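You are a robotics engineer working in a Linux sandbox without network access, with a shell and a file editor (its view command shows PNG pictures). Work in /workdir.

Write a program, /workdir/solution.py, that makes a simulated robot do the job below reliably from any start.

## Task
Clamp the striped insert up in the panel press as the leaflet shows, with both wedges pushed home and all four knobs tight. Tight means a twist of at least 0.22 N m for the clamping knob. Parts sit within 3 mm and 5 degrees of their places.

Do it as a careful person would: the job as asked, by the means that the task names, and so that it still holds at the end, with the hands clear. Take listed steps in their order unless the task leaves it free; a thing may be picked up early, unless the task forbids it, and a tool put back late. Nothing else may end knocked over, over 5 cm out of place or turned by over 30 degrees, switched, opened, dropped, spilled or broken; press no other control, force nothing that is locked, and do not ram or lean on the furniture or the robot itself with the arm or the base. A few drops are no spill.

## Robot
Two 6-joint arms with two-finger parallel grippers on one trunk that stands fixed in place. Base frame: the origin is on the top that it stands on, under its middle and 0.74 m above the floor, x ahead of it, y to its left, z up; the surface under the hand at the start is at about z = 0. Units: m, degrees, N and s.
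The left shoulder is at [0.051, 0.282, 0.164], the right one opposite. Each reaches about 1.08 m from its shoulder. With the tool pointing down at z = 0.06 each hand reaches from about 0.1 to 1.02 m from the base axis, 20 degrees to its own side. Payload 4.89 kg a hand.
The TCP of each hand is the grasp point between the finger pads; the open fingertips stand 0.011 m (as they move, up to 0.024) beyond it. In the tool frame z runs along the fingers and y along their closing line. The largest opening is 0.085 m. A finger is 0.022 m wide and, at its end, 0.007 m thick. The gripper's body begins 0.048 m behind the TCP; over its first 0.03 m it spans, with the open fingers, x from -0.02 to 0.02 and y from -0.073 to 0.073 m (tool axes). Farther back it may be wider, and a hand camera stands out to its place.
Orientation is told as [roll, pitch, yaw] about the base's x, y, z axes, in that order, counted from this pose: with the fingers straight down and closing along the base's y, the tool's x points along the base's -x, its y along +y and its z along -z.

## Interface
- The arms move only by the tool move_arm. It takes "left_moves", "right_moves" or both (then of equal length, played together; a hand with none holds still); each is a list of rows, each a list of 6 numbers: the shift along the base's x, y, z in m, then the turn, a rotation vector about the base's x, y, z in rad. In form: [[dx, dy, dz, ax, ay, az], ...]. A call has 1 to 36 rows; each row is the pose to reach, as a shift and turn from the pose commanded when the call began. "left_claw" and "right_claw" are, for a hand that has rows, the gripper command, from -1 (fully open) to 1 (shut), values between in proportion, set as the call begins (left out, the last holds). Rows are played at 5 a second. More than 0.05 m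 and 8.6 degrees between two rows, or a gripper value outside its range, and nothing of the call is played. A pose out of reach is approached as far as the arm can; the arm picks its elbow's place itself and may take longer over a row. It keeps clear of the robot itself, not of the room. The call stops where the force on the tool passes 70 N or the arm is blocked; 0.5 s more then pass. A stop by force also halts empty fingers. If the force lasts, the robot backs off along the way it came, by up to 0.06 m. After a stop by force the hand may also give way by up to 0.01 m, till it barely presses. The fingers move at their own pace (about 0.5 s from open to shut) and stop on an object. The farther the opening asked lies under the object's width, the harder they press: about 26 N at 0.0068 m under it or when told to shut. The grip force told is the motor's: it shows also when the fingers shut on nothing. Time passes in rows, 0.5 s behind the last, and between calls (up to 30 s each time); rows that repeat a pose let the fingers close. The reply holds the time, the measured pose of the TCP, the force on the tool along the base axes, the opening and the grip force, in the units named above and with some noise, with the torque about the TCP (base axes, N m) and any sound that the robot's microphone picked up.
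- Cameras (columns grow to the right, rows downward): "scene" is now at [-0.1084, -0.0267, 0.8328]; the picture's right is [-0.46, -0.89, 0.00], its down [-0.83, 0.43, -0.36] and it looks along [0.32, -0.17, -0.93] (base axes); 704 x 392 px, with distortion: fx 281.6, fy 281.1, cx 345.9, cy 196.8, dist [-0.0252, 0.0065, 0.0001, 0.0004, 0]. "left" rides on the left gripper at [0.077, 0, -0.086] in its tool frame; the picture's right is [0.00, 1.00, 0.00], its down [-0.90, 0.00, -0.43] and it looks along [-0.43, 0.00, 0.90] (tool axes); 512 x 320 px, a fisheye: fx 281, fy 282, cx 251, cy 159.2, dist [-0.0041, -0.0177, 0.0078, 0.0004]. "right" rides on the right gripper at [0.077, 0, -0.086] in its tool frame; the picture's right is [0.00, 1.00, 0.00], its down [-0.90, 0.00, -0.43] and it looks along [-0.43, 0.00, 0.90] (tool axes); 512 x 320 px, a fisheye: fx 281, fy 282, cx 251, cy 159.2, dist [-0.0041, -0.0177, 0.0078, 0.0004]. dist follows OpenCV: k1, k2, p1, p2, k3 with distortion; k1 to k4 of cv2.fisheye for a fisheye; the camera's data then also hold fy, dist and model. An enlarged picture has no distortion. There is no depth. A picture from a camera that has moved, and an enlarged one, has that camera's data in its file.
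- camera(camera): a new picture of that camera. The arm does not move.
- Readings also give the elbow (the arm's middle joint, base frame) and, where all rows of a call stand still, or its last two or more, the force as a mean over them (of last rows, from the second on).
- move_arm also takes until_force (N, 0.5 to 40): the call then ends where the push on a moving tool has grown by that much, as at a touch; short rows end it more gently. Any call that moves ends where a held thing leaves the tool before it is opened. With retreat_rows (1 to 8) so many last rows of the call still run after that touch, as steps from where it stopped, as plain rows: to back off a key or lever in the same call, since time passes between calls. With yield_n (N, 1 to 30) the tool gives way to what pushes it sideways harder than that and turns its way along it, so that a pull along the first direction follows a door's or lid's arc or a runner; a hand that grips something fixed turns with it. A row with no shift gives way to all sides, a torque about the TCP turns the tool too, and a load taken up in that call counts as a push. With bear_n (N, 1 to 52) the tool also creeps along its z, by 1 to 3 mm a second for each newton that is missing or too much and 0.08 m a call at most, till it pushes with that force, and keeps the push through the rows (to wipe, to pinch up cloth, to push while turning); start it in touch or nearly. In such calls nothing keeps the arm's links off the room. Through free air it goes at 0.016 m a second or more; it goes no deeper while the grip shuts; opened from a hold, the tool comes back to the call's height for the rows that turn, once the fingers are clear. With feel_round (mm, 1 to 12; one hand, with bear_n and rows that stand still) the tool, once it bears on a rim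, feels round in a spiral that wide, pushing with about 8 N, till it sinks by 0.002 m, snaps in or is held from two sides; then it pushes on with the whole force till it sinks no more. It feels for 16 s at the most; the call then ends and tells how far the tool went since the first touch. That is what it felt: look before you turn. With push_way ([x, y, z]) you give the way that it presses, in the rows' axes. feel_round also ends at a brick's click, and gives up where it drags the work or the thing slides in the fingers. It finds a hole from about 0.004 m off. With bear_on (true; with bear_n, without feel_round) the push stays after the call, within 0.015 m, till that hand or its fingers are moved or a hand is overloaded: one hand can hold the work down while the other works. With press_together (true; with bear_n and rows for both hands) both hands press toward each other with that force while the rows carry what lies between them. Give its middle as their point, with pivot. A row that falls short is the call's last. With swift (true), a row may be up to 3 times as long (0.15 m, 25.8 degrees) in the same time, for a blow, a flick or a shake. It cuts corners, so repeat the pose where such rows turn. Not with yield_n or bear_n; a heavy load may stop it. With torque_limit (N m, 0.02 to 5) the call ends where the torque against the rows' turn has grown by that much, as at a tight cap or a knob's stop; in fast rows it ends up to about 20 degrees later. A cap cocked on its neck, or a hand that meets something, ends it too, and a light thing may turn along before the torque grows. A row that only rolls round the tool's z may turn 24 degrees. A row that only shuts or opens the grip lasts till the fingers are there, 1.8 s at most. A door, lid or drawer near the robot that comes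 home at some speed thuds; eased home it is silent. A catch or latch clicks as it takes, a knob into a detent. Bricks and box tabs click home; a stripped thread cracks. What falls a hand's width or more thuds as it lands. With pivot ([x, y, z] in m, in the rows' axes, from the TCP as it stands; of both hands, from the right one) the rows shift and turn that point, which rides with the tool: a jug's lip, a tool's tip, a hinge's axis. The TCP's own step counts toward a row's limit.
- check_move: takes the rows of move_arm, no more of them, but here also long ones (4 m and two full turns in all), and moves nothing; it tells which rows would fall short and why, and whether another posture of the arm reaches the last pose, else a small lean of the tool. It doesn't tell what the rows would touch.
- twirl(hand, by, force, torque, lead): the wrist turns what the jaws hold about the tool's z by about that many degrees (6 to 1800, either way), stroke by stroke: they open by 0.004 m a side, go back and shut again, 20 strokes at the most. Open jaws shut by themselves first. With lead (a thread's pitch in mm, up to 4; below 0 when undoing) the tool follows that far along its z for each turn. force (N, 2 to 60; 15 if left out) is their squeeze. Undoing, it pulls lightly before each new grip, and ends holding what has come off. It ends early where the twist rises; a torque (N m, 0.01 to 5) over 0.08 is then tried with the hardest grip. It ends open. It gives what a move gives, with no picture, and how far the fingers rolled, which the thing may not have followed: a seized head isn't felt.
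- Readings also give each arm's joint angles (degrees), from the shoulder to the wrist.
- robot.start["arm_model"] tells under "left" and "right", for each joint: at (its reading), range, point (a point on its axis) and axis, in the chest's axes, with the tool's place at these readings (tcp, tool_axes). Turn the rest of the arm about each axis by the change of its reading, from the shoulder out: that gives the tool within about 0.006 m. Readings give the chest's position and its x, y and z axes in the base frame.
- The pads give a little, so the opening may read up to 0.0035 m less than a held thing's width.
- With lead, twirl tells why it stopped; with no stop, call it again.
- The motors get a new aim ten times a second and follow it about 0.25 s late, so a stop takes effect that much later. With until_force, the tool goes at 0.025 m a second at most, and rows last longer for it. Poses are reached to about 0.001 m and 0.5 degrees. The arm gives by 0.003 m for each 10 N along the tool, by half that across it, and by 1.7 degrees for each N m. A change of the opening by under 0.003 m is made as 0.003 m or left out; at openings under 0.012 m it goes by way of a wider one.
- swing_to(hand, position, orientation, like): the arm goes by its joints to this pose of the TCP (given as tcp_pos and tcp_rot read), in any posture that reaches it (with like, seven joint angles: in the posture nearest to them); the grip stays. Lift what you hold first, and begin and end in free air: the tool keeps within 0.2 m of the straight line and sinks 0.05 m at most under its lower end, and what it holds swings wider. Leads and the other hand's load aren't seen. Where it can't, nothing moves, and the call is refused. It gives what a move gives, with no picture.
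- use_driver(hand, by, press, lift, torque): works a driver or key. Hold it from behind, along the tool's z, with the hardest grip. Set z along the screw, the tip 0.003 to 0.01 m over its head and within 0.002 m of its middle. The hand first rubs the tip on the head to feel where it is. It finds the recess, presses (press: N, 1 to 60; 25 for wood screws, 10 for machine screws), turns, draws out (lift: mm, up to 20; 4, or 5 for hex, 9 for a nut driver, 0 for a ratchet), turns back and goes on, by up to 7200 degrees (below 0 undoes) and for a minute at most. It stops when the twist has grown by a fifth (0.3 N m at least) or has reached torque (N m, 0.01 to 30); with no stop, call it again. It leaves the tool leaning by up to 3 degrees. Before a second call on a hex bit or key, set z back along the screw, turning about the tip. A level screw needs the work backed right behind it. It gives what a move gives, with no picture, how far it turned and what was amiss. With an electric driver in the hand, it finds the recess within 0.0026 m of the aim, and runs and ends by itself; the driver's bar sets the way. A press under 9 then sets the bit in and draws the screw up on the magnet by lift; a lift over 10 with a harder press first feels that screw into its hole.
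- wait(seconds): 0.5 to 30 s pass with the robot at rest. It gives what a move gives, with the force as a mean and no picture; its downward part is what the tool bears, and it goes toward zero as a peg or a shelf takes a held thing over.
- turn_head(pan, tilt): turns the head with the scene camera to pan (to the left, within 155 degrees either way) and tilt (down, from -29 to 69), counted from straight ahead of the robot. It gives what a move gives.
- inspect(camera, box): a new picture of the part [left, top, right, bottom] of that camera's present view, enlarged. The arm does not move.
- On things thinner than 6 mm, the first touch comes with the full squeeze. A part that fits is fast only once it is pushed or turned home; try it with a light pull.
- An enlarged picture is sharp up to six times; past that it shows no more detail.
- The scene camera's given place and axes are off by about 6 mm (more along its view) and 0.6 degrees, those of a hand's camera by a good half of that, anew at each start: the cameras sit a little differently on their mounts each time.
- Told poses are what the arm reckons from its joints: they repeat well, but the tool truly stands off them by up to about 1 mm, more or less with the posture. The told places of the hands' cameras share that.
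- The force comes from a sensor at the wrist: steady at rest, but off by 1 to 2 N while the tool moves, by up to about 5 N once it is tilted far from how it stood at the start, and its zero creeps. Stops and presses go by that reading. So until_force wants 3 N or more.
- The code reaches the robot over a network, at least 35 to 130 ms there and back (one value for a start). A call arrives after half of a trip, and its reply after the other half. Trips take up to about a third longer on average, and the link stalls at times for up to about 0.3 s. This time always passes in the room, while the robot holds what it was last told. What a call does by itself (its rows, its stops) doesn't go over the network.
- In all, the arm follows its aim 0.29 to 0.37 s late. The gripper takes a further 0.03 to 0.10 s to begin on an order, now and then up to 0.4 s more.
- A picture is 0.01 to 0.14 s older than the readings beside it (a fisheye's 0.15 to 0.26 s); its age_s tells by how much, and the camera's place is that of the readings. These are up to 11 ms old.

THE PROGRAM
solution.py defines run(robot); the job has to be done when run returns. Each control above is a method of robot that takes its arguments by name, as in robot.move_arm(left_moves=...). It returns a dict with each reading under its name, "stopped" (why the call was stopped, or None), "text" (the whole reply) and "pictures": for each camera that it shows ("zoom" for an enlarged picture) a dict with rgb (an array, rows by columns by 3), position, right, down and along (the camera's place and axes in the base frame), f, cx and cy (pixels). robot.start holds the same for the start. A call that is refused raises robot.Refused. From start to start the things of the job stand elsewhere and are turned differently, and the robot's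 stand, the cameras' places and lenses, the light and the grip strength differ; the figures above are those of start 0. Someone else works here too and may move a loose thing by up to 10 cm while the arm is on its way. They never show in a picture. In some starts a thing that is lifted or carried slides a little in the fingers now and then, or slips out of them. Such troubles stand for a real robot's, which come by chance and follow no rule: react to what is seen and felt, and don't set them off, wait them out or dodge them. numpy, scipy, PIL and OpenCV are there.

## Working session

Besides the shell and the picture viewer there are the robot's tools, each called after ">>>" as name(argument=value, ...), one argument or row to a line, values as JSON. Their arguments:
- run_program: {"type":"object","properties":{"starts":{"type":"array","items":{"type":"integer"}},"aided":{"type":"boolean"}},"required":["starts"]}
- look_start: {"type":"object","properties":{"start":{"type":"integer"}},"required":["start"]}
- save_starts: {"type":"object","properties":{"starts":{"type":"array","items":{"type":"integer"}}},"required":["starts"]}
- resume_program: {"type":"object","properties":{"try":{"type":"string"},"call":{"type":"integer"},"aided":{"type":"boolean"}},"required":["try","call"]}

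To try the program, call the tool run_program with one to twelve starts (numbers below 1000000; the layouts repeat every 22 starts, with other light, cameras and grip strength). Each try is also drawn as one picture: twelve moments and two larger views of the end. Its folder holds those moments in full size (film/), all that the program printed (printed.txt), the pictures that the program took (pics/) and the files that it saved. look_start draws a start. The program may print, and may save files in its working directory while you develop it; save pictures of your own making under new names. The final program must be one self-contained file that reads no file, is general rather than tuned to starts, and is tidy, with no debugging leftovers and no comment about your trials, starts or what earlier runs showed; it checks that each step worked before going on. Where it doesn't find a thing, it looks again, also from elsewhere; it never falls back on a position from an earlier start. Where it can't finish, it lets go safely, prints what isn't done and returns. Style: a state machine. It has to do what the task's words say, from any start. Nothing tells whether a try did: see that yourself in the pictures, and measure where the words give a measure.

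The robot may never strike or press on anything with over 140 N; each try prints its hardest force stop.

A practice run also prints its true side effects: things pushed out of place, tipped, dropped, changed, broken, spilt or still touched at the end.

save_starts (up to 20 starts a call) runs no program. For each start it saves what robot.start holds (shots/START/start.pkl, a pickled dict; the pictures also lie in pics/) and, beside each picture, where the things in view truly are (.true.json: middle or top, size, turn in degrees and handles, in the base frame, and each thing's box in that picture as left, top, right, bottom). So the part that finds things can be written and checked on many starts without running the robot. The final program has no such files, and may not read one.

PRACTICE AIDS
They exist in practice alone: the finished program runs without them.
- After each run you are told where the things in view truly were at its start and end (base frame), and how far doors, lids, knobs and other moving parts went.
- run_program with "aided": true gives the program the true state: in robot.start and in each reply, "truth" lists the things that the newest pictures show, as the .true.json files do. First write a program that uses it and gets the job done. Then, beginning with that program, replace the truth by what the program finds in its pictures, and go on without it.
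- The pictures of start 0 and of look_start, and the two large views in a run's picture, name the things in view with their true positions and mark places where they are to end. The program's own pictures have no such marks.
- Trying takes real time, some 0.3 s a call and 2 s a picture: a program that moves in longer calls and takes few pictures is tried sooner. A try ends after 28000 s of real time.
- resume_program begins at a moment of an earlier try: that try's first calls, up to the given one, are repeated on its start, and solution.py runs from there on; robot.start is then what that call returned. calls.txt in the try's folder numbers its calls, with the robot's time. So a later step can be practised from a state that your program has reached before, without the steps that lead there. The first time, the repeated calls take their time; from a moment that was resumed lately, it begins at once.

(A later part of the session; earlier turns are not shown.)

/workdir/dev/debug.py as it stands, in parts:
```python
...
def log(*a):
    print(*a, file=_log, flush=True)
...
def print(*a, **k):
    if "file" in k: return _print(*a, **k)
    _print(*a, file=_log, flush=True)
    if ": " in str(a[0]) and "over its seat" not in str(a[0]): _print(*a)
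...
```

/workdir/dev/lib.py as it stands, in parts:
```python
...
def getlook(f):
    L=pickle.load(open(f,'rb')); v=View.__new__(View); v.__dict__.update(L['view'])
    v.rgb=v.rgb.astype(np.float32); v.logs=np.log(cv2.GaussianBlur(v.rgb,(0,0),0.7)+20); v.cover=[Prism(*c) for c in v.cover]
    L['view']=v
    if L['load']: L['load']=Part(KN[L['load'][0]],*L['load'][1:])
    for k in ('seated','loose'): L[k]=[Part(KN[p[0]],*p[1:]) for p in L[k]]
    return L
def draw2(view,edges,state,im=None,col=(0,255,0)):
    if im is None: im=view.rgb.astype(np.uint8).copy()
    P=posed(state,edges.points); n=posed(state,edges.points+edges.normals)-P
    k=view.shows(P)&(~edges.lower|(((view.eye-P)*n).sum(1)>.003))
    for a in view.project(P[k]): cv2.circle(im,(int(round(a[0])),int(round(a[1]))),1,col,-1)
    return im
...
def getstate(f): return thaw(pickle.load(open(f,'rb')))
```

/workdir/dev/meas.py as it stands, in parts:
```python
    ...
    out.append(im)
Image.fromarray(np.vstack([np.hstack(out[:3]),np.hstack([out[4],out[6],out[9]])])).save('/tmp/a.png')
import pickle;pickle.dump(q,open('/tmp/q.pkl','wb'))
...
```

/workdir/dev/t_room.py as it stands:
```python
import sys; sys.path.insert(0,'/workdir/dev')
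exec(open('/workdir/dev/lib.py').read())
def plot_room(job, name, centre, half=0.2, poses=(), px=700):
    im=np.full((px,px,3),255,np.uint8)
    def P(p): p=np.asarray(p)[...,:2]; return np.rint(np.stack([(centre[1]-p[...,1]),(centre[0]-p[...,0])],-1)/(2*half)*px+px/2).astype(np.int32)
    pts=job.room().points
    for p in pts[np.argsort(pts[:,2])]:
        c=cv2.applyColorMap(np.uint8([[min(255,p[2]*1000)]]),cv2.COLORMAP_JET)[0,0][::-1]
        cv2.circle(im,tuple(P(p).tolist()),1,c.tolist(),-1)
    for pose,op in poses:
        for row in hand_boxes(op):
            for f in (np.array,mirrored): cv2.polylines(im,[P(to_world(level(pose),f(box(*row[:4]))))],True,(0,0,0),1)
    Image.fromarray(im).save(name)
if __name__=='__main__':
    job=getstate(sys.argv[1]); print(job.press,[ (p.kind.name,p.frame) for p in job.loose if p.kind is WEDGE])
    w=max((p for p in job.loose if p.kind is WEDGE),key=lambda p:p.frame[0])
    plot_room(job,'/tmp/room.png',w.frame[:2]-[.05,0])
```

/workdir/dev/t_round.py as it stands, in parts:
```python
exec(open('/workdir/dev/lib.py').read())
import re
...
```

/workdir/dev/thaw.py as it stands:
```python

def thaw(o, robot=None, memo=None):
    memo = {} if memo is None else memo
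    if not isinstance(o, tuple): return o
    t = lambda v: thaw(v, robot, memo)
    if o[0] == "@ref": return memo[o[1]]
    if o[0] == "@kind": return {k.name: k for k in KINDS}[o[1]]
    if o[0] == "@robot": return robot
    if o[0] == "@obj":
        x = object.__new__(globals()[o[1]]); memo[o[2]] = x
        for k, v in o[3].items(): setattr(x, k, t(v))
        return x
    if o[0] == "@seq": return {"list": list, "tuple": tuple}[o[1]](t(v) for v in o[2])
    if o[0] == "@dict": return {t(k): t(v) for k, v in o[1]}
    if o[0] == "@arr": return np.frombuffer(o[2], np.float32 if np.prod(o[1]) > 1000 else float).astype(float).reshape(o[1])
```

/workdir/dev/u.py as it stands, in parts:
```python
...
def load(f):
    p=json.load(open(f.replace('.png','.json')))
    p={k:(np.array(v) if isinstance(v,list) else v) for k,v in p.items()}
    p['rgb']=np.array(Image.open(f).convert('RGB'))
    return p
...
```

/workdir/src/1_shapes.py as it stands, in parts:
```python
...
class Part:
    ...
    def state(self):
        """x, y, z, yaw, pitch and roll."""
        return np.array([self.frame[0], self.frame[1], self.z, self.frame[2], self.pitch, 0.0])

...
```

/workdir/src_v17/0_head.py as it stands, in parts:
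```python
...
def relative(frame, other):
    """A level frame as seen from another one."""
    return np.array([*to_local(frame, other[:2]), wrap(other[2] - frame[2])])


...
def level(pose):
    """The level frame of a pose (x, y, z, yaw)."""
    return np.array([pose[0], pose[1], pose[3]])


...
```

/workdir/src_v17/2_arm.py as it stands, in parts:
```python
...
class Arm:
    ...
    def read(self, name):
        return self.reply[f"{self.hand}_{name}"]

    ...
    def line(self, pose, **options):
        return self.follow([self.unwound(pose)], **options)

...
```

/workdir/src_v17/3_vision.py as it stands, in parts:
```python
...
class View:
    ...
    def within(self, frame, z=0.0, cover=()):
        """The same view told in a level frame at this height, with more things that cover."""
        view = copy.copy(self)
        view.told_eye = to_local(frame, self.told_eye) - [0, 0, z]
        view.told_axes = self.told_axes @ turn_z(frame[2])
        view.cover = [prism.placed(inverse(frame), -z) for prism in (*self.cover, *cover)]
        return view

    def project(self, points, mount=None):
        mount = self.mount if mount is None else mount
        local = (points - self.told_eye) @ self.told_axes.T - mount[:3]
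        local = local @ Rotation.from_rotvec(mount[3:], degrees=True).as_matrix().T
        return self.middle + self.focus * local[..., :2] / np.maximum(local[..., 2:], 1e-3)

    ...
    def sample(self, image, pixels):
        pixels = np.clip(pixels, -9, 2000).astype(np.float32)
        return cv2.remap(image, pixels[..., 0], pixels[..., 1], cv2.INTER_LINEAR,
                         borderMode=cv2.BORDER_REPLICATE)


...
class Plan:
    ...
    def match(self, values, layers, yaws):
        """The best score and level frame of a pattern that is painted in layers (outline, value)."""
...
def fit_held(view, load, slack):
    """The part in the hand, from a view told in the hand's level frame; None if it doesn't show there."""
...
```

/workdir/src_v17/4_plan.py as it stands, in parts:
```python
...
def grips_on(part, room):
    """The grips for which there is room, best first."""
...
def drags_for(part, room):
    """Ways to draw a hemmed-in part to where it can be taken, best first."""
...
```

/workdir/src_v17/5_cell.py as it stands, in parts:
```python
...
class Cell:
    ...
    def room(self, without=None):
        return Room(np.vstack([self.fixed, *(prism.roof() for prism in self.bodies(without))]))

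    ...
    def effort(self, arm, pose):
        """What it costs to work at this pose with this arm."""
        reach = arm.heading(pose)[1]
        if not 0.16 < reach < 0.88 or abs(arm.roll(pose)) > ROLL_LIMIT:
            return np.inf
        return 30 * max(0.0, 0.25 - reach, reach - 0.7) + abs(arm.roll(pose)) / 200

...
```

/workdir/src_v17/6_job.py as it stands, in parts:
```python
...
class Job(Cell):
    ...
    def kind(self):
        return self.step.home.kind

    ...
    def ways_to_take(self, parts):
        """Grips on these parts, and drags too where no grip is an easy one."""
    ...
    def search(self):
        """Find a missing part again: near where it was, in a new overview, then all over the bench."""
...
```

```bash
cd /workdir && python3 - <<'E'
import sys; sys.path.insert(0,'dev')
exec(open('dev/t_room.py').read().split("if __name__")[0])
job=getstate('runs/017_start1/state_262_approach.pkl')
print(job.press,[(p.kind.name,p.frame) for p in job.loose])
job.repeats=0
t=time.time(); ways=job.ways_to_take(job.at_hand); print(time.time()-t,len(ways))
ways.sort(key=lambda w:w.cost)
for w in ways[:8]: print(w.part.frame,w.pose,w.opening,round(w.cost,2),w.shift,[round(job.effort(a,w.pose),1) for a in job.arms])
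for p in job.at_hand: print(p.frame,relative(job.press,p.frame),len(grips_on(p,job.room(p))),len(drags_for(p,job.room(p))))
plot_room(job,'/tmp/room.png',np.array([.42,-.03]),poses=[(ways[0].pose,ways[0].opening)] if ways else [])
E
sed -n '/call 262/,/call 296/p' runs/017_start1/log.txt | cut -c1-220 | head -20; cat shots/1/pics/*scene*.true.json | python3 -c "
import json,sys
d=json.load(sys.stdin)
for t in (d if isinstance(d,list) else d.get('things',d)): print(t)
" | cut -c1-200
```

```text
[ 0.3041 -0.0702 -0.0884] [('washer', array([0.2255, 0.2066, 0.    ])), ('washer', array([0.2713, 0.2071, 0.    ])), ('washer', array([0.3202, 0.2088, 0.    ])), ('washer', array([0.3822, 0.2048, 0.    ])), ('knob', array([ 0.4178,  0.2836, 27.6381])), ('knob', array([0.2451, 0.3134, 1.9666])), ('knob', array([ 0.1064,  0.206 , 49.1957])), ('knob', array([ 0.5942,  0.277 , 19.6714])), ('caul', array([0.2588, 0.0992, 0.2317])), ('caul', array([0.2766, 0.1492, 0.4001])), ('wedge', array([  0.1724,  -0.4723, 176.0306]))]
0.5222251415252686 162
[  0.1724  -0.4723 176.0306] [ 0.2123 -0.4953  0.0232 60.    ] 0.085 6.15 [ 0.0315 -0.0362] [inf, inf]
[  0.1724  -0.4723 176.0306] [ 0.2168 -0.4842  0.0232 75.    ] 0.085 6.15 [ 0.0315 -0.0362] [inf, inf]
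[  0.1724  -0.4723 176.0306] [  0.2123  -0.4493   0.0232 120.    ] 0.085 6.15 [ 0.0315 -0.0362] [inf, inf]
[  0.1724  -0.4723 176.0306] [  0.2123  -0.4953   0.0232 240.    ] 0.085 6.15 [ 0.0315 -0.0362] [inf, inf]
[  0.1724  -0.4723 176.0306] [  0.2168  -0.4842   0.0232 255.    ] 0.085 6.15 [ 0.0315 -0.0362] [inf, inf]
[  0.1724  -0.4723 176.0306] [  0.2123  -0.4493   0.0232 300.    ] 0.085 6.15 [ 0.0315 -0.0362] [np.float64(5.2), inf]
[  0.1724  -0.4723 176.0306] [ 0.2123 -0.4953  0.0232 60.    ] 0.085 6.31 [ 0.0519 -0.0036] [inf, inf]
[  0.1724  -0.4723 176.0306] [ 0.2168 -0.4842  0.0232 75.    ] 0.085 6.31 [ 0.0519 -0.0036] [inf, inf]
[  0.1724  -0.4723 176.0306] [ -0.131   -0.4023 176.119 ] 0 162
== approach wedge call 262 t 493 cpu 48
   # 263 r 33 [  0.3242  -0.7651   0.38   -70.5004]   err [-0.3 -0.3  0. ] [0.4, 0.1] F [ 0.3  0.6 -0.1] w 0.0 
   # 264 r 19 [  -0.3169   -0.6997    0.38   -160.    ]   err [ 0.8 -1.1 -0.3] [0.3, 0.1] F [-0.5  0.   0.5] w 0.0 
   # 265 l 34 [ 0.4313  0.2556  0.38   -4.6844]   err [-0.7 -0.5  0. ] [0.0, 0.0] F [-0.2  0.1 -0.4] w 0.0 
   # 266 l 2 [  0.3925   0.1923   0.38   -15.    ]   err [-0.6 -0.4  0.2] [0.1, -0.1] F [-0.3  0.1 -0.2] w 0.0 
   # 267 check ["row 26, 27, 28 (row 26: the arm would meet the robot's body; short by 0.012 m and 1.0 de
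   # 268 check ["row 26, 27, 28 (row 26: the arm would meet the robot's body; short by 0.011 m and 0.0 de
   # 269 check ["row 26, 27, 28 (row 26: the arm would meet the robot's body; short by 0.014 m and 2.0 de
   # 270 check ["row 26, 27, 28 (row 26: the arm would meet the robot's body; short by 0.012 m and 1.0 de
   # 271 check ["row 26, 27, 28 (row 26: the arm would meet the robot's body; short by 0.011 m and 0.0 de
   # 272 check ["row 26, 27, 28 (row 26: the arm would meet the robot's body; short by 0.014 m and 2.0 de
   # 273 check ["row 25, 26 (row 25: the arm would meet the robot's body; short by 0.009 m and 3.0 degree
   # 274 check ["row 25, 26 (row 25: the arm would meet the robot's body; short by 0.009 m and 0.0 degree
   # 275 check ["row 25, 26 (row 25: the arm would meet the robot's body; short by 0.009 m and 5.0 degree
   # 276 check ["row 26, 27, 28 (row 26: the arm would meet the robot's body; short by 0.012 m and 1.0 de
   # 277 check ["row 26, 27, 28 (row 26: the arm would meet the robot's body; short by 0.011 m and 0.0 de
   # 278 check ["row 26, 27, 28 (row 26: the arm would meet the robot's body; short by 0.014 m and 2.0 de
   # 279 check ["row 25, 26 (row 25: the arm would meet the robot's body; short by 0.009 m and 3.0 degree
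   # 280 check ["row 25, 26 (row 25: the arm would meet the robot's body; short by 0.009 m and 0.0 degree
   # 281 check ["row 25, 26 (row 25: the arm would meet the robot's body; short by 0.009 m and 5.0 degree
{'name': 'maple stave', 'centre': [0.168, -0.282, 0.007], 'size': [0.17, 0.034, 0.014], 'yaw': -95.0, 'tilt': 0, 'foot_top_z': [0.0, 0.014], 'box': [397, 226, 442, 238]}
{'name': 'walnut strip', 'centre': [0.221, -0.394, 0.007], 'size': [0.17, 0.014, 0.014], 'yaw': 88.0, 'tilt': 0, 'foot_top_z': [0.0, 0.014], 'box': [427, 213, 466, 219]}
{'name': 'padauk stave', 'centre': [0.318, -0.307, 0.007], 'size': [0.17, 0.034, 0.014], 'yaw': -93.0, 'tilt': 0, 'foot_top_z': [0.0, 0.014], 'box': [398, 186, 447, 197]}
{'name': 'walnut strip', 'centre': [0.363, -0.302, 0.007], 'size': [0.17, 0.014, 0.014], 'yaw': -90.0, 'tilt': 0, 'foot_top_z': [0.0, 0.014], 'box': [395, 177, 442, 184]}
{'name': 'maple stave', 'centre': [0.408, -0.289, 0.007], 'size': [0.17, 0.034, 0.014], 'yaw': -87.0, 'tilt': 0, 'foot_top_z': [0.0, 0.014], 'box': [389, 163, 437, 178]}
{'name': 'pressure bar', 'centre': [0.555, -0.366, 0.006], 'size': [0.17, 0.02, 0.012], 'yaw': -38.0, 'tilt': 0, 'foot_top_z': [0.0, 0.012], 'box': [413, 122, 437, 154]}
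{'name': 'wedge', 'centre': [0.462, 0.119, 0.006], 'size': [0.07, 0.02, 0.012], 'yaw': 106.0, 'tilt': 0, 'foot_top_z': [0.0, 0.012], 'box': [291, 159, 311, 169]}
{'name': 'caul', 'centre': [0.258, 0.1, 0.01], 'size': [0.024, 0.238, 0.02], 'yaw': -90.0, 'tilt': 0, 'foot_top_z': [0.0, 0.02], 'box': [302, 181, 311, 249]}
{'name': 'wedge', 'centre': [0.439, -0.012, 0.006], 'size': [0.07, 0.02, 0.012], 'yaw': 87.0, 'tilt': 0, 'foot_top_z': [0.0, 0.012], 'box': [327, 164, 347, 167]}
{'name': 'caul', 'centre': [0.275, 0.15, 0.01], 'size': [0.024, 0.238, 0.02], 'yaw': -90.0, 'tilt': 0, 'foot_top_z': [0.0, 0.02], 'box': [286, 177, 296, 245]}
{'name': 'thick washer', 'centre': [0.225, 0.208, 0.013], 'size': [0.024, 0.023, 0.003], 'yaw': -84.0, 'tilt': 0, 'foot_top_z': [0.011, 0.014], 'box': [269, 220, 277, 228]}
{'name': 'thick washer', 'centre': [0.27, 0.208, 0.013], 'size': [0.024, 0.023, 0.003], 'yaw': -90.0, 'tilt': 0, 'foot_top_z': [0.011, 0.014], 'box': [270, 209, 278, 215]}
{'name': 'thick washer', 'centre': [0.319, 0.209, 0.013], 'size': [0.024, 0.023, 0.003], 'yaw': -87.0, 'tilt': 0, 'foot_top_z': [0.011, 0.014], 'box': [271, 195, 278, 202]}
{'name': 'thick washer', 'centre': [0.38, 0.205, 0.013], 'size': [0.024, 0.023, 0.003], 'yaw': -94.0, 'tilt': 0, 'foot_top_z': [0.011, 0.014], 'box': [273, 180, 280, 186]}
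{'name': 'clamping knob', 'centre': [0.415, 0.284, 0.012], 'size': [0.036, 0.036, 0.024], 'yaw': 151.0, 'tilt': 0, 'foot_top_z': [0.0, 0.024], 'box': [249, 170, 260, 180]}
{'name': 'clamping knob', 'centre': [0.106, 0.207, 0.012], 'size': [0.036, 0.036, 0.024], 'yaw': 50.0, 'tilt': 0, 'foot_top_z': [0.0, 0.024], 'box': [265, 254, 277, 266]}
```

View /tmp/room.png

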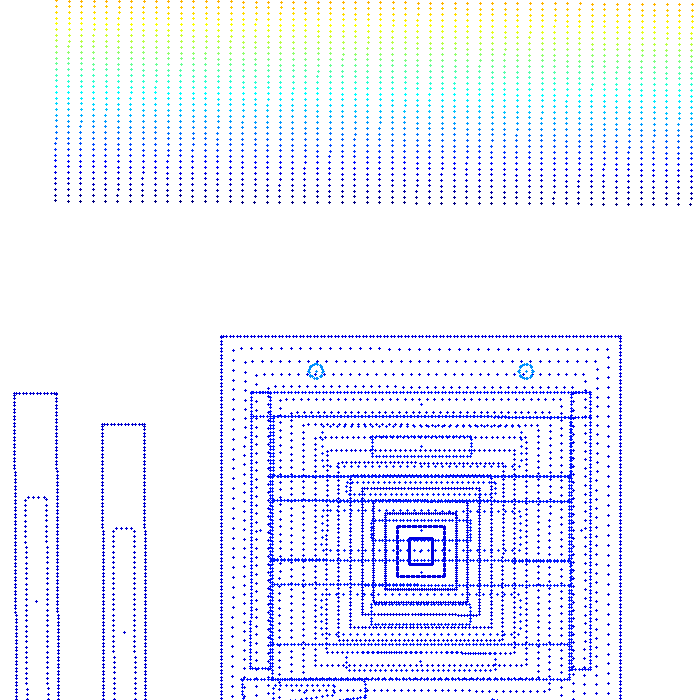

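```bash
cd /workdir && cat > dev/slips.py <<'E'
# python3 dev/slips.py RUN: troubles per start, with the time since the last pick
import sys,re,glob
for f in sorted(glob.glob(f'/workdir/runs/{sys.argv[1]}_start*/log.txt'),key=lambda f:int(re.search(r'start(\d+)',f)[1])):
    L=open(f).read().splitlines(); st=re.search(r'start(\d+)',f)[1]
    picks=sum(l.startswith('== pick') for l in L); out=[]; kind='';t0=0;last=None
    for i,l in enumerate(L):
        m=re.match(r'== (\w+) (.*?) ?call (\d+) t (\d+)',l)
        if m:
            kind,call,t=m[2],m[3],int(m[4])
            if m[1]=='pick': t0=t
        if re.match(r'[a-z_]+: ',l) or l.startswith(('Done','Not done','Traceback')):
            nxt=next((re.search(r' t (\d+)',x)[1] for x in L[i:] if x.startswith('== ')),t)
            s=f"{l[:70]} [{kind.split(' ')[0]}]"
            if s!=last: out.append(f"   {call:>4} +{int(nxt)-t0}s {s}")
            else: out[-1]+=' *'
            last=s
    print('start',st,'picks',picks,'t',t); print('\n'.join(out))
E
python3 dev/slips.py 017 | grep -v "shut on the knob"
```

```text
start 0 picks 21 t 1010
    543 +18s Not done: a knob isn't in place; a knob isn't in place; a knob isn't i [knob]
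start 1 picks 8 t 998
     87 +28s seat: the walnut strip doesn't go down [walnut]
    262 +56s approach: no hand can get at a wedge [wedge] *
    337 +124s approach: the wedge isn't where it was seen [wedge]
    354 +205s approach: no hand can get at a wedge [wedge] * * *
    670 +538s Not done: a wedge isn't in place; a caul isn't in place; a caul isn't  [wedge]
start 3 picks 4 t 649
    131 +12s carry: the arm was stopped on its way: stopped in row 33 (right hand): [walnut]
    145 +79s approach: the walnut strip isn't where it was seen [walnut] * * * * *
    240 +407s Not done: a walnut strip isn't in place; a maple stave isn't in place; [walnut]
start 5 picks 17 t 1018
     81 +7s carry: the arm was stopped on its way: stopped in row 4 (right hand):  [walnut]
    285 +2s pick: the fingers met something beside the caul [caul]
    315 +5s pick: the hand was stopped: stopped in row 4 (left hand): the held thi [caul]
    410 +14s seat: the washer doesn't show in the hand as it should [washer]
    420 +30s approach: the washer isn't where it was seen [washer] * * * * *
    513 +334s Not done: a washer isn't in place; a knob isn't in place; a knob isn't [washer]
start 6 picks 22 t 1069
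    114 +3s pick: the fingers didn't shut on the padauk stave [padauk]
    545 +17s Not done: a knob isn't in place; a knob isn't in place; a knob isn't i [knob]
start 7 picks 21 t 1030
    166 +73s approach: the maple stave isn't where it was seen [maple]
    546 +16s Not done: a knob isn't in place; a knob isn't in place; a knob isn't i [knob]
start 8 picks 22 t 1158
     81 +4s pick: the fingers didn't shut on the walnut strip [walnut]
    146 +48s approach: no hand can get at a walnut strip [walnut]
    573 +24s Not done: a knob isn't in place; a knob isn't in place; a knob isn't i [knob]
start 9 picks 23 t 1000
    124 +5s pick: the hand was stopped: stopped in row 4 (left hand): the held thi [padauk]
    199 +5s pick: the hand was stopped: stopped in row 4 (right hand): the held th [maple]
    571 +17s Not done: a knob isn't in place; a knob isn't in place; a knob isn't i [knob]
start 10 picks 5 t 656
    171 +11s seat: the maple stave doesn't show in the hand as it should [maple]
    174 +18s put_aside: the arm was stopped on its way: stopped in row 9 (left hand [maple]
    188 +77s approach: the maple stave isn't where it was seen [maple] * * * *
    265 +330s Not done: a maple stave isn't in place; a pressure bar isn't in place; [maple]
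start 11 picks 3 t 294
     52 +3s pick: the fingers met something beside the maple stave [maple]
    142 +65s close_in: the left arm was stopped on its way aside [padauk]
    145 +68s search: the left arm was stopped on its way aside [padauk] * * * * *
    163 +89s finish: the left arm was stopped on its way aside [padauk] * * * *
    176 +104s Not done: a padauk stave isn't in place; a walnut strip isn't in place [padauk]
start 12 picks 21 t 953
    509 +17s Not done: a knob isn't in place; a knob isn't in place; a knob isn't i [knob]
start 17 picks 25 t 1114
     56 +8s carry: the arm was stopped on its way: stopped in row 9 (right hand):  [maple]
     68 +5s pick: the maple stave doesn't show in the hand as it should [maple]
    153 +24s seat: the padauk stave doesn't go down [padauk]
    263 +6s carry: the arm was stopped on its way: stopped in row 6 (right hand):  [pressure]
    617 +17s Not done: a knob isn't in place; a knob isn't in place; a knob isn't i [knob]
```

```bash
cd /workdir && python3 - <<'E'
import sys; sys.path.insert(0,'dev')
exec(open('dev/lib.py').read())
fs=['017_start10/look_169','017_start10/look_172','017_start17/look_72','017_start17/look_151','017_start17/look_154','017_start17/look_156','017_start1/look_85','017_start1/look_88','017_start1/look_90']
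import os
ims=[]
for f in fs:
    p=f'runs/{f}.pkl'
    if not os.path.exists(p): print('no',f,sorted(int(x.split('_')[-1][:-4]) for x in glob.glob(f'runs/{f.split("/")[0]}/look_*'))); continue
    L=getlook(p); v=L['view']; ld=L['load']
    im=v.rgb.astype(np.uint8).copy()
    if ld is not None:
        vv=v.within(level(L['pose']),L['pose'][2]); im=draw2(vv,ld.kind.edges,ld.state,im)
    cv2.putText(im,f,(5,20),0,.6,(255,0,0),2); ims.append(cv2.resize(im,(420,420)))
while len(ims)%3: ims.append(0*ims[0])
Image.fromarray(np.vstack([np.hstack(ims[i:i+3]) for i in range(0,len(ims),3)])).save('/tmp/a.png')
E
```

```text
(no output)
```

View /tmp/a.png

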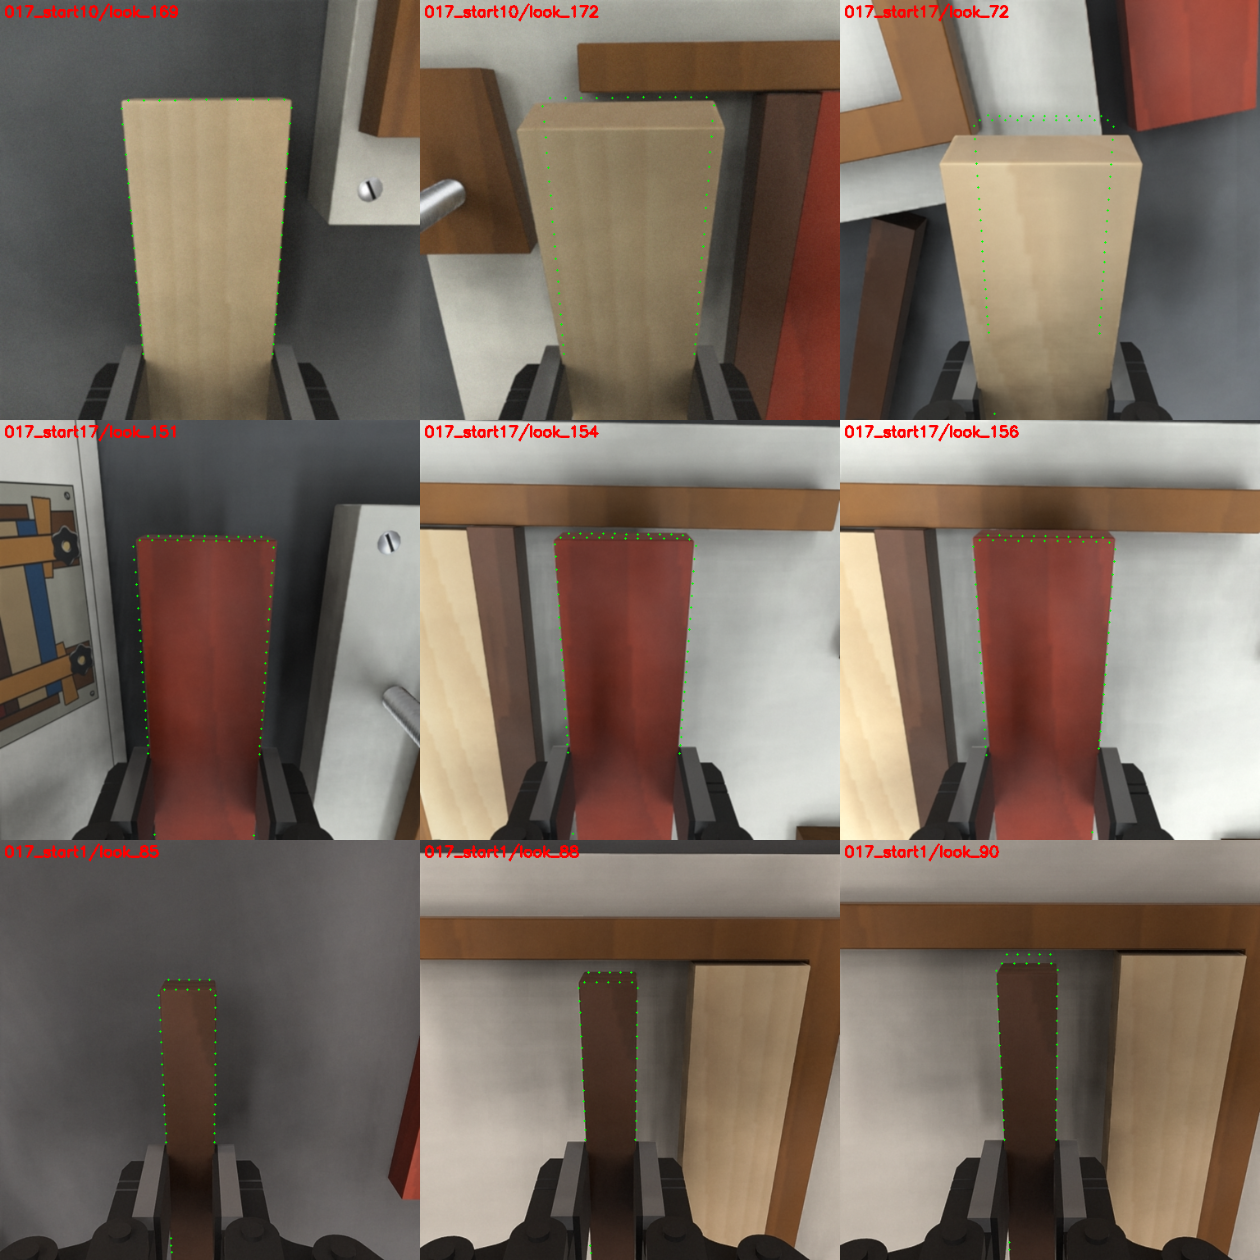

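```bash
cd /workdir && sed -n '/call 14[4-9] t/,/call 16[0-9] t/p' runs/017_start17/log.txt | cut -c1-190 | sed 's/  */ /g' | head -40; echo; sed -n '/call 8[0-3] t/,/# 93/p' runs/017_start1/log.txt | cut -c1-190| sed 's/  */ /g'; python3 - <<'E'
import sys; sys.path.insert(0,'dev')
exec(open('dev/lib.py').read())
for f in ['017_start10/look_169','017_start10/look_172','017_start17/look_72','017_start17/look_151','017_start17/look_154','017_start17/look_156','017_start1/look_85','017_start1/look_88','017_start1/look_90']:
    L=getlook(f'runs/{f}.pkl'); ld=L['load']; v=L['view'].within(level(L['pose']),L['pose'][2])
    h=fit_held(v,ld,.006)
    print(f,ld.state[:4],None if h is None else (h.state,round(h.score,2)), v.eye)
E
```

```text
== close_in padauk stave call 145 t 275 cpu 48
 # 147 r 7 [ 0.466 -0.1517 0.0574 90.4114] 0.043 err [ 0. 0.5 -0.1] [0.0, 0.0] F [0.1 0.5 0.6] w 0.0432 
== pick padauk stave call 147 t 278 cpu 48
 # 148 r 8 [ 0.466 -0.1517 0.0274 90.4114] {'until_force': 6.0} err [ 0.1 0.5 -0.1] [0.0, 0.0] F [-0.3 -0.5 0.2] w 0.0432 
 # 149 r 1 [ 0.466 -0.1517 0.0274 90.4114] 0.0 err [0.1 0.5 0.1] [0.0, 0.0] F [-0.4 -0.4 1.1] w 0.0338 
 # 150 r 4 [ 0.466 -0.1517 0.0474 90.4114] err [ 0.8 0.2 -0.2] [0.0, 0.0] F [-0.4 0.2 -0.7] w 0.0338 
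 # 151 inspect {'camera': 'right', 'box': [137, 0, 365, 249]}
 fit fit_held d [-0.27 0.12 0.49 -0.38 -0.32 0. ] sup 0.98 65
== carry padauk stave call 151 t 282 cpu 48
 # 153 r 21 [ 0.2994 -0.1306 0.077 90.4787] err [ 0.7 0.1 -0.2] [0.0, 0.0] F [ 0.5 0.6 -0.3] w 0.0338 
== seat padauk stave call 153 t 288 cpu 48
 # 154 inspect {'camera': 'right', 'box': [142, 0, 361, 250]}
 fit fit_held d [ 0.57 -0.51 -0.63 -0.2 -0.97 0. ] sup 0.75 65
 fit press_in d [-0.04 0.03 0. -0. 0. 0. ] sup 0.93 70
 # 155 r 3 [ 0.2989 -0.1322 0.0716 90.68 ] err [ 0.1 0.5 -0. ] [0.0, 0.0] F [-0.1 0.4 -0.7] w 0.0338 
 # 156 inspect {'camera': 'right', 'box': [155, 0, 348, 250]}
 fit fit_held d [ 0.59 -0.02 -0.03 -0.02 0.06 0. ] sup 0.79 61
 fit press_in d [ 0. -0.15 0. 0.01 0. 0. ] sup 0.85 55
 # 157 r 3 [ 0.2989 -0.1324 0.0697 90.7099] err [ 0.2 -0.3 -0.7] [0.0, 0.0] F [ 0.2 0.2 -0.6] w 0.0338 
 # 158 r 7 [ 0.2987 -0.132 0.0497 90.7099] {'until_force': 6.0} err [ 1. -0.3 12.1] [0.0, 0.6] F [ 0.2 -0.2 0.5] w 0.0338 stopped in row 6 (right hand): the force on the tool changed 
 # 159 r 10 [ 0.2988 -0.1345 0.0603 90.7099] {'until_force': 20.0} err [0.2 3.3 0.5] [-0.1, -1.1] F [-0.4 10.2 -0.7] w 0.0338 
 # 160 r 1 [ 0.2987 -0.132 0.0603 90.7099] err [-0. 1. 0.1] [0.0, -0.7] F [-0.4 3.1 -1.1] w 0.0338 
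 # 161 r 4 [ 0.2987 -0.132 0.0497 90.7099] {'until_force': 6.0} err [-0. 0.6 7.2] [-0.1, -0.7] F [-0.4 0.6 -0.9] w 0.0338 stopped in row 4 (right hand): the force on the tool change
 # 162 r 13 [ 0.2988 -0.1355 0.0554 90.7099] {'until_force': 20.0} err [0. 4. 1.4] [-0.1, -0.8] F [-0.4 17.1 1.7] w 0.0338 
 # 163 r 1 [ 0.2987 -0.132 0.0554 90.7099] err [-0.2 0.9 0.8] [-0.1, -0.2] F [-1.2 3.5 2.5] w 0.0338 
 # 164 r 2 [ 0.2987 -0.132 0.0497 90.7099] {'until_force': 6.0} err [-0.2 0.7 5.1] [-0.1, -0.4] F [-0.1 4.1 0.9] w 0.0338 stopped in row 2 (right hand): the force on the tool change
seat: the padauk stave doesn't go down
== recover padauk stave call 164 t 302 cpu 48

== pick walnut strip call 81 t 198 cpu 39
 # 82 l 8 [ 0.2219 -0.3677 0.0285 -92.3401] {'until_force': 6.0} err [0.7 0.1 0.5] [-0.3, -0.2] F [-0.3 0.2 -0.3] w 0.0279 
 # 83 l 1 [ 0.2219 -0.3677 0.0285 -92.3401] 0.0 err [0.7 0. 0.7] [-0.3, -0.2] F [-0.4 0. -0.2] w 0.0141 
 # 84 l 4 [ 0.2219 -0.3677 0.0485 -92.3401] err [0.5 0. 0. ] [-0.3, -0.2] F [-0.1 0.5 -1.1] w 0.0141 
 # 85 inspect {'camera': 'left', 'box': [166, 9, 340, 249]}
 fit fit_held d [ 0.33 -0.09 -0.03 -0.17 0.1 0. ] sup 1.0 43
== carry walnut strip call 85 t 203 cpu 39
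 # 87 l 30 [ 0.3233 -0.0431 0.0792 -89.8525] err [ 0.4 -0.3 0.8] [0.1, -0.1] F [-0.4 -0.1 -0.7] w 0.0141 
== seat walnut strip call 87 t 210 cpu 39
 # 88 inspect {'camera': 'left', 'box': [171, 14, 334, 249]}
 fit fit_held d [ 0.02 0.14 -0.55 0.16 0.14 0. ] sup 0.87 45
 fit press_in d [0.17 0.02 0. 0.04 0. 0. ] sup 0.82 122
 # 89 l 3 [ 0.3234 -0.0449 0.0738 -89.982 ] err [0.2 0.4 0.4] [0.1, -0.1] F [ 0. 0.6 -0.5] w 0.0141 
 # 90 inspect {'camera': 'left', 'box': [184, 19, 321, 248]}
 fit fit_held d [ 0.03 0. -0.11 0.03 -0.05 0. ] sup 0.86 44
 fit press_in d [-0.04 0.01 0. -0.01 0. 0. ] sup 0.81 88
 # 91 l 3 [ 0.3232 -0.0449 0.0719 -90.0575] err [0.3 0.5 0.4] [0.0, -0.1] F [-0.1 0.3 -0.9] w 0.0141 
 # 92 l 7 [ 0.3228 -0.0454 0.0519 -90.0575] {'until_force': 6.0} err [ 1. -0.2 5. ] [0.0, -0.5] F [-0.5 0. 0.3] w 0.0141 stopped in row 7 (left hand): the force on the tool chang
 # 93 l 10 [ 0.3228 -0.0429 0.0554 -90.0575] {'until_force': 20.0} err [-0.2 -0.3 1.1] [-0.3, 0.5] F [ 0. -1.3 2.2] w 0.0141 
017_start10/look_169 [   0.011     0.       -0.0276 -180.    ] (array([   0.0107,    0.0001,   -0.0275, -179.9749,    0.1241,    0.    ]), np.float64(1.0)) [-0.0766  0.0005  0.0751]
017_start10/look_172 [   0.0107    0.0001   -0.0275 -179.9749] None [-0.0764  0.0004  0.0754]
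017_start17/look_72 [   0.011    -0.       -0.0273 -180.    ] None [-0.0821  0.0019  0.0913]
017_start17/look_151 [ 0.011  -0.     -0.0275  0.    ] (array([ 0.0107,  0.0001, -0.027 , -0.3824, -0.322 ,  0.    ]), np.float64(0.98)) [-0.0821  0.0021  0.0913]
017_start17/look_154 [ 0.0107  0.0001 -0.027  -0.3824] (array([ 0.0121, -0.0002, -0.0286, -0.433 , -0.321 ,  0.    ]), np.float64(0.83)) [-0.0821  0.0021  0.0913]
017_start17/look_156 [ 0.012  -0.0004 -0.0276 -0.5859] (array([ 0.0119, -0.0004, -0.0279, -0.592 , -0.9855,  0.    ]), np.float64(0.77)) [-0.0821  0.0021  0.0913]
017_start1/look_85 [   0.027    -0.       -0.0292 -180.    ] (array([   0.0271,   -0.0001,   -0.0292, -180.1726,    0.1011,    0.    ]), np.float64(1.0)) [-0.0781  0.0046  0.0946]
017_start1/look_88 [   0.0271   -0.0001   -0.0292 -180.1726] (array([   0.025 ,    0.    ,   -0.0298, -180.0096,    0.2096,    0.    ]), np.float64(0.87)) [-0.0779  0.0039  0.0948]
017_start1/look_90 [   0.025     0.       -0.0298 -180.0077] (array([   0.025 ,    0.    ,   -0.03  , -179.9848,    0.0736,    0.    ]), np.float64(0.86)) [-0.0779  0.0039  0.0948]
```

```bash
cd /workdir && python3 - <<'E'
import sys; sys.path.insert(0,'dev')
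exec(open('dev/lib.py').read())
ims=[]
for f in ['017_start17/look_151','017_start17/look_154','017_start17/look_156','017_start1/look_85','017_start1/look_88','017_start1/look_90']:
    L=getlook(f'runs/{f}.pkl'); ld=L['load']; v=L['view'].within(level(L['pose']),L['pose'][2])
    # rectified top view at the top level
    xs=np.arange(-.085,-.045,.0001); ys=np.arange(-.022,.022,.0001)
    P=np.stack(np.meshgrid(xs,ys,indexing='ij'),-1); P=np.insert(P,2,-.0275+.014 if 'start17' in f else -.0292+.014,axis=2)
    im=np.clip(v.sample(v.rgb,v.project(P))*1.5,0,255).astype(np.uint8)
    for x in np.arange(-.085,-.045,.005): cv2.line(im,(0,int(round((x+.085)/.0001))),(15,int(round((x+.085)/.0001))),(0,255,0)); cv2.putText(im,str(round(x*1e3)),(15,int(round((x+.085)/.0001))+4),0,.4,(0,255,0))
    ims.append(im[:400,:440])
Image.fromarray(np.vstack([np.hstack(ims[i:i+3]) for i in range(0,len(ims),3)])).save('/tmp/a.png')
E
```

```text
(no output)
```

View /tmp/a.png

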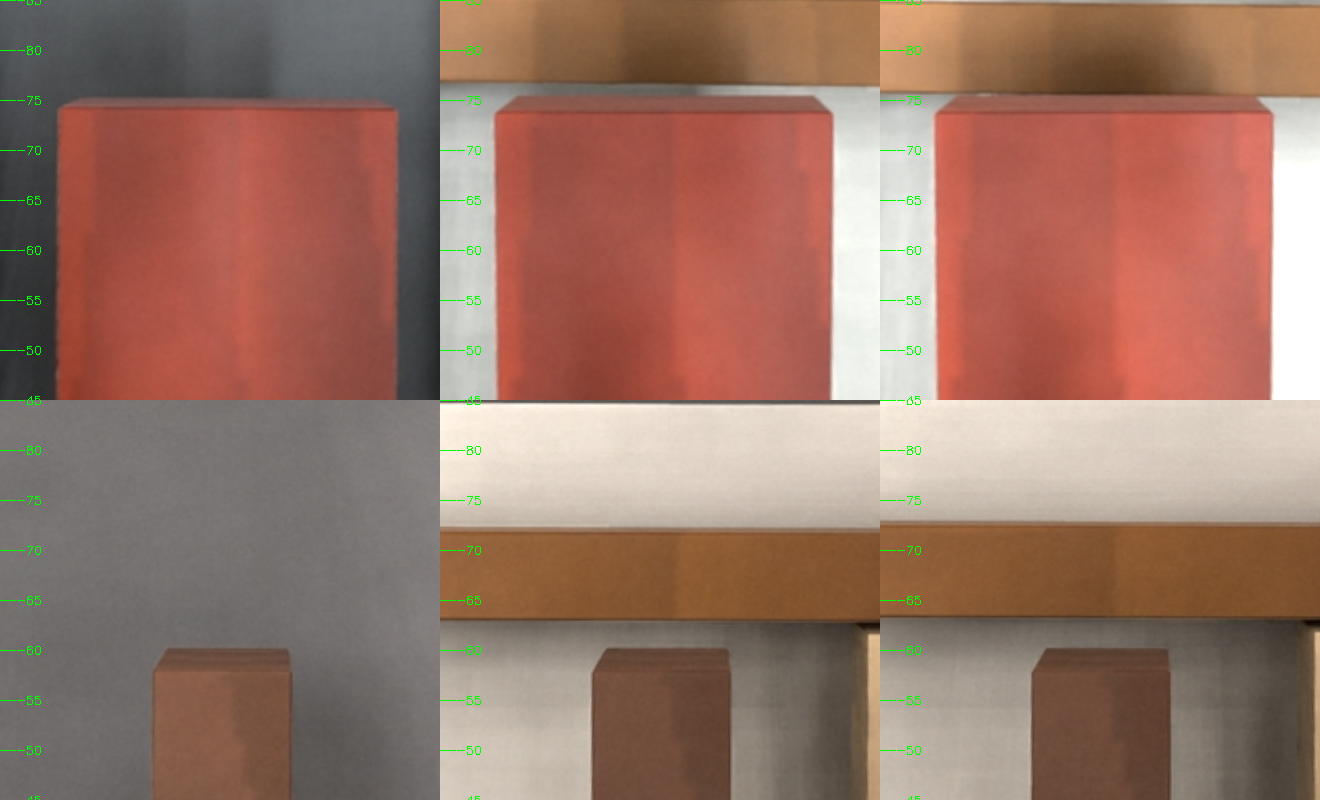

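```bash
cd /workdir
cat > dev/t_held.py <<'E'
# fit_held on all in-hand looks of a run, chained as in the program
import sys,re; sys.path.insert(0,'/workdir/dev')
exec(open('/workdir/dev/lib.py').read())
import collections
run=sys.argv[1]; only=sys.argv[2].split(',') if len(sys.argv)>2 and sys.argv[2] else None; kinds=sys.argv[3].split(',') if len(sys.argv)>3 else None
S=collections.defaultdict(list); t0=time.time(); n=0
for d in sorted(glob.glob(f'/workdir/runs/{run}_start*')):
    st=d.split('start')[-1]
    if only and st not in only: continue
    fs=sorted(glob.glob(d+'/look_*.pkl'),key=lambda f:int(re.findall(r'\d+',f)[-1])); prev=None; k=0
    for f in fs:
        L=pickle.load(open(f,'rb'))
        if not L['load']: prev=None; continue
        if kinds and L['load'][0].split()[0] not in kinds: continue
        L=getlook(f); v=L['view'].within(level(L['pose']),L['pose'][2])
        k=0 if prev is None else k+1
        ld=L['load'] if prev is None else prev
        h=fit_held(v,ld,(0.008,0.006,0.0015)[min(k,2)]); n+=1
        name=f"{st}/{re.findall(r'[0-9]+',f)[-1]} {ld.kind.name} k{k}"
        if h is None: print(name,'NONE'); prev=ld; continue
        dd=(h.state-ld.state)*[1e3,1e3,1e3,1,1,1]
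        S[ld.kind.name,k>0].append([*dd,h.score])
        if (k and (abs(dd[:3])>[.4,.4,1.0]).any()) or abs(h.state[4])>1.2 or h.score<.7: print(name,np.round(dd,2),'pitch',round(h.state[4],1),'sup',round(h.score,2))
        prev=h
for key in sorted(S):
    a=np.array(S[key]); print(key,len(a),'mad',np.round(1.5*np.median(abs(a[:,:5]),0),2),'sup',np.round(np.percentile(a[:,6],[0,10,50]),2))
print((time.time()-t0)/n)
E
python3 dev/t_held.py 017
```

```text
0/127 padauk stave k1 [-0.13 -0.05 -1.28 -0.   -0.46  0.  ] pitch -0.1 sup 1.0
1/65 maple stave k2 [ 0.53 -0.16  0.21  0.03  0.97  0.  ] pitch 1.3 sup 1.0
1/88 walnut strip k1 [-2.11  0.14 -0.55  0.16  0.14  0.  ] pitch 0.2 sup 0.87
10/141 walnut strip k2 [-0.48 -0.01  0.15  0.01  0.09  0.  ] pitch 0.0 sup 1.0
10/172 maple stave k1 NONE
11/70 maple stave k1 [-0.02 -0.09 -1.02 -0.1  -0.26  0.  ] pitch -0.0 sup 1.0
11/100 walnut strip k2 [-1.21 -0.03 -0.02 -0.02  0.1   0.  ] pitch 0.4 sup 0.88
12/108 padauk stave k1 [-0.18 -0.05 -1.04 -0.01 -0.35  0.  ] pitch -0.2 sup 1.0
12/162 maple stave k1 [-0.06 -0.07 -3.72 -0.04 -1.93  0.  ] pitch -1.9 sup 1.0
12/164 maple stave k2 [-0.1   0.04 -0.66  0.03 -0.53  0.  ] pitch -2.4 sup 1.0
12/371 washer k2 [-0.07  0.    0.    0.    0.    0.  ] pitch 0.0 sup 0.66
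17/72 maple stave k0 NONE
17/120 walnut strip k2 [-0.92 -0.03 -0.12  0.   -0.04  0.  ] pitch -0.9 sup 0.9
17/154 padauk stave k1 [ 1.24 -0.51 -0.63 -0.2  -0.97  0.  ] pitch -1.3 sup 0.75
17/156 padauk stave k2 [ 0.02 -0.02 -0.03 -0.02  0.06  0.  ] pitch -1.2 sup 0.79
17/237 maple stave k1 [-0.2   0.04 -1.88 -0.15 -1.26  0.  ] pitch -1.0 sup 1.0
17/283 pressure bar k1 [-0.1  -0.12 -1.06 -0.01 -1.1   0.  ] pitch -0.7 sup 0.96
17/285 pressure bar k2 [-0.18 -0.01 -0.58 -0.   -0.6   0.  ] pitch -1.3 sup 0.96
17/347 wedge k1 [ 1.78 -0.35 -1.25  0.46  1.96  0.  ] pitch 2.1 sup 0.92
17/349 wedge k2 [ 0.72 -0.    0.44  0.05 -1.73  0.  ] pitch 0.3 sup 1.0
17/457 washer k1 [0.04 0.04 0.   0.   0.   0.  ] pitch 0.0 sup 0.65
17/459 washer k2 [-0.05 -0.01  0.    0.    0.    0.  ] pitch 0.0 sup 0.67
17/478 washer k2 [0.02 0.16 0.   0.   0.   0.  ] pitch 0.0 sup 0.56
3/59 maple stave k1 [-0.22 -0.01 -2.63  0.01 -1.56  0.  ] pitch -1.4 sup 1.0
3/61 maple stave k2 [-0.04  0.04 -0.39  0.01 -0.19  0.  ] pitch -1.5 sup 1.0
3/109 padauk stave k1 [ 0.02  0.07 -1.21 -0.01 -0.13  0.  ] pitch 0.2 sup 1.0
5/59 maple stave k1 [-0.7   0.11 -0.26 -0.07  0.19  0.  ] pitch 0.1 sup 0.84
5/61 maple stave k2 [ 0.63 -0.01 -0.25 -0.01 -0.3   0.  ] pitch -0.2 sup 1.0
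5/125 padauk stave k1 [ 0.14  0.06 -1.39  0.03 -0.02  0.  ] pitch 0.1 sup 1.0
5/154 walnut strip k1 [-0.47 -0.11 -0.37 -0.09  0.28  0.  ] pitch 0.3 sup 1.0
5/156 walnut strip k2 [ 0.53 -0.01 -0.08  0.   -0.13  0.  ] pitch 0.2 sup 1.0
5/208 pressure bar k1 [-0.73  0.07 -0.41  0.08  0.04  0.  ] pitch 0.3 sup 0.88
5/375 washer k2 [ 0.01 -0.    0.    0.    0.    0.  ] pitch 0.0 sup 0.67
5/394 washer k2 [0.05 0.04 0.   0.   0.   0.  ] pitch 0.0 sup 0.69
5/413 washer k2 NONE
6/64 maple stave k1 [-0.5   0.    0.49 -0.06  0.72  0.  ] pitch 0.3 sup 0.83
6/173 walnut strip k1 [-0.04  0.01 -1.16  0.09  0.04  0.  ] pitch 0.1 sup 1.0
6/387 washer k2 [0.06 0.29 0.   0.   0.   0.  ] pitch 0.0 sup 0.7
7/87 walnut strip k1 [-0.77  0.01 -0.69  0.04  0.61  0.  ] pitch 0.7 sup 1.0
7/89 walnut strip k2 [ 0.75 -0.05 -0.16 -0.04 -0.32  0.  ] pitch 0.4 sup 0.98
7/350 washer k2 [0.03 0.08 0.   0.   0.   0.  ] pitch 0.0 sup 0.67
7/369 washer k2 [-0.04  0.01  0.    0.    0.    0.  ] pitch 0.0 sup 0.67
8/329 caul k2 [ 0.72 -0.09 -0.1  -0.08 -0.05  0.  ] pitch -0.3 sup 0.77
9/81 maple stave k1 [-0.41 -0.07  0.04 -0.05  0.17  0.  ] pitch 0.1 sup 1.0
9/144 padauk stave k1 [-0.23  0.05 -3.47  0.11 -2.02  0.  ] pitch -1.4 sup 1.0
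9/146 padauk stave k2 [-0.03  0.02 -0.23  0.   -0.23  0.  ] pitch -1.7 sup 1.0
9/173 walnut strip k1 [ 0.17 -0.15 -1.01 -0.09 -0.3   0.  ] pitch 0.1 sup 1.0
9/375 washer k2 [-0.31 -0.01  0.    0.    0.    0.  ] pitch 0.0 sup 0.56
9/394 washer k2 [0.01 0.02 0.   0.   0.   0.  ] pitch 0.0 sup 0.6
9/430 washer k1 [0.02 0.11 0.   0.   0.   0.  ] pitch 0.0 sup 0.7
9/432 washer k2 [-0.05 -0.06  0.    0.    0.    0.  ] pitch 0.0 sup 0.5
('caul', False) 16 mad [0.3  0.19 0.34 0.11 0.42] sup [0.86 0.87 0.9 ]
('caul', True) 32 mad [0.11 0.06 0.14 0.05 0.15] sup [0.77 0.86 0.9 ]
('maple stave', False) 23 mad [0.44 0.28 0.24 0.14 0.23] sup [0.92 0.98 1.  ]
('maple stave', True) 42 mad [0.07 0.05 0.22 0.04 0.26] sup [0.83 0.97 1.  ]
('padauk stave', False) 12 mad [0.31 0.23 0.24 0.31 0.34] sup [0.88 0.96 1.  ]
('padauk stave', True) 24 mad [0.07 0.04 0.63 0.02 0.19] sup [0.75 0.92 1.  ]
('pressure bar', False) 10 mad [0.42 0.19 0.48 0.09 0.6 ] sup [0.88 0.88 1.  ]
('pressure bar', True) 18 mad [0.09 0.06 0.22 0.02 0.2 ] sup [0.88 0.9  1.  ]
('walnut strip', False) 25 mad [0.28 0.19 0.72 0.11 0.27] sup [0.94 0.97 1.  ]
('walnut strip', True) 46 mad [0.14 0.05 0.42 0.06 0.2 ] sup [0.86 0.96 1.  ]
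('washer', False) 32 mad [0.29 0.2  0.   0.   0.  ] sup [0.75 0.85 0.98]
('washer', True) 63 mad [0.07 0.08 0.   0.   0.  ] sup [0.5  0.67 0.76]
('wedge', False) 17 mad [0.41 0.55 0.15 0.78 0.34] sup [0.97 0.98 0.99]
('wedge', True) 34 mad [0.04 0.04 0.14 0.06 0.19] sup [0.92 0.94 0.99]
0.04657225885078949
```

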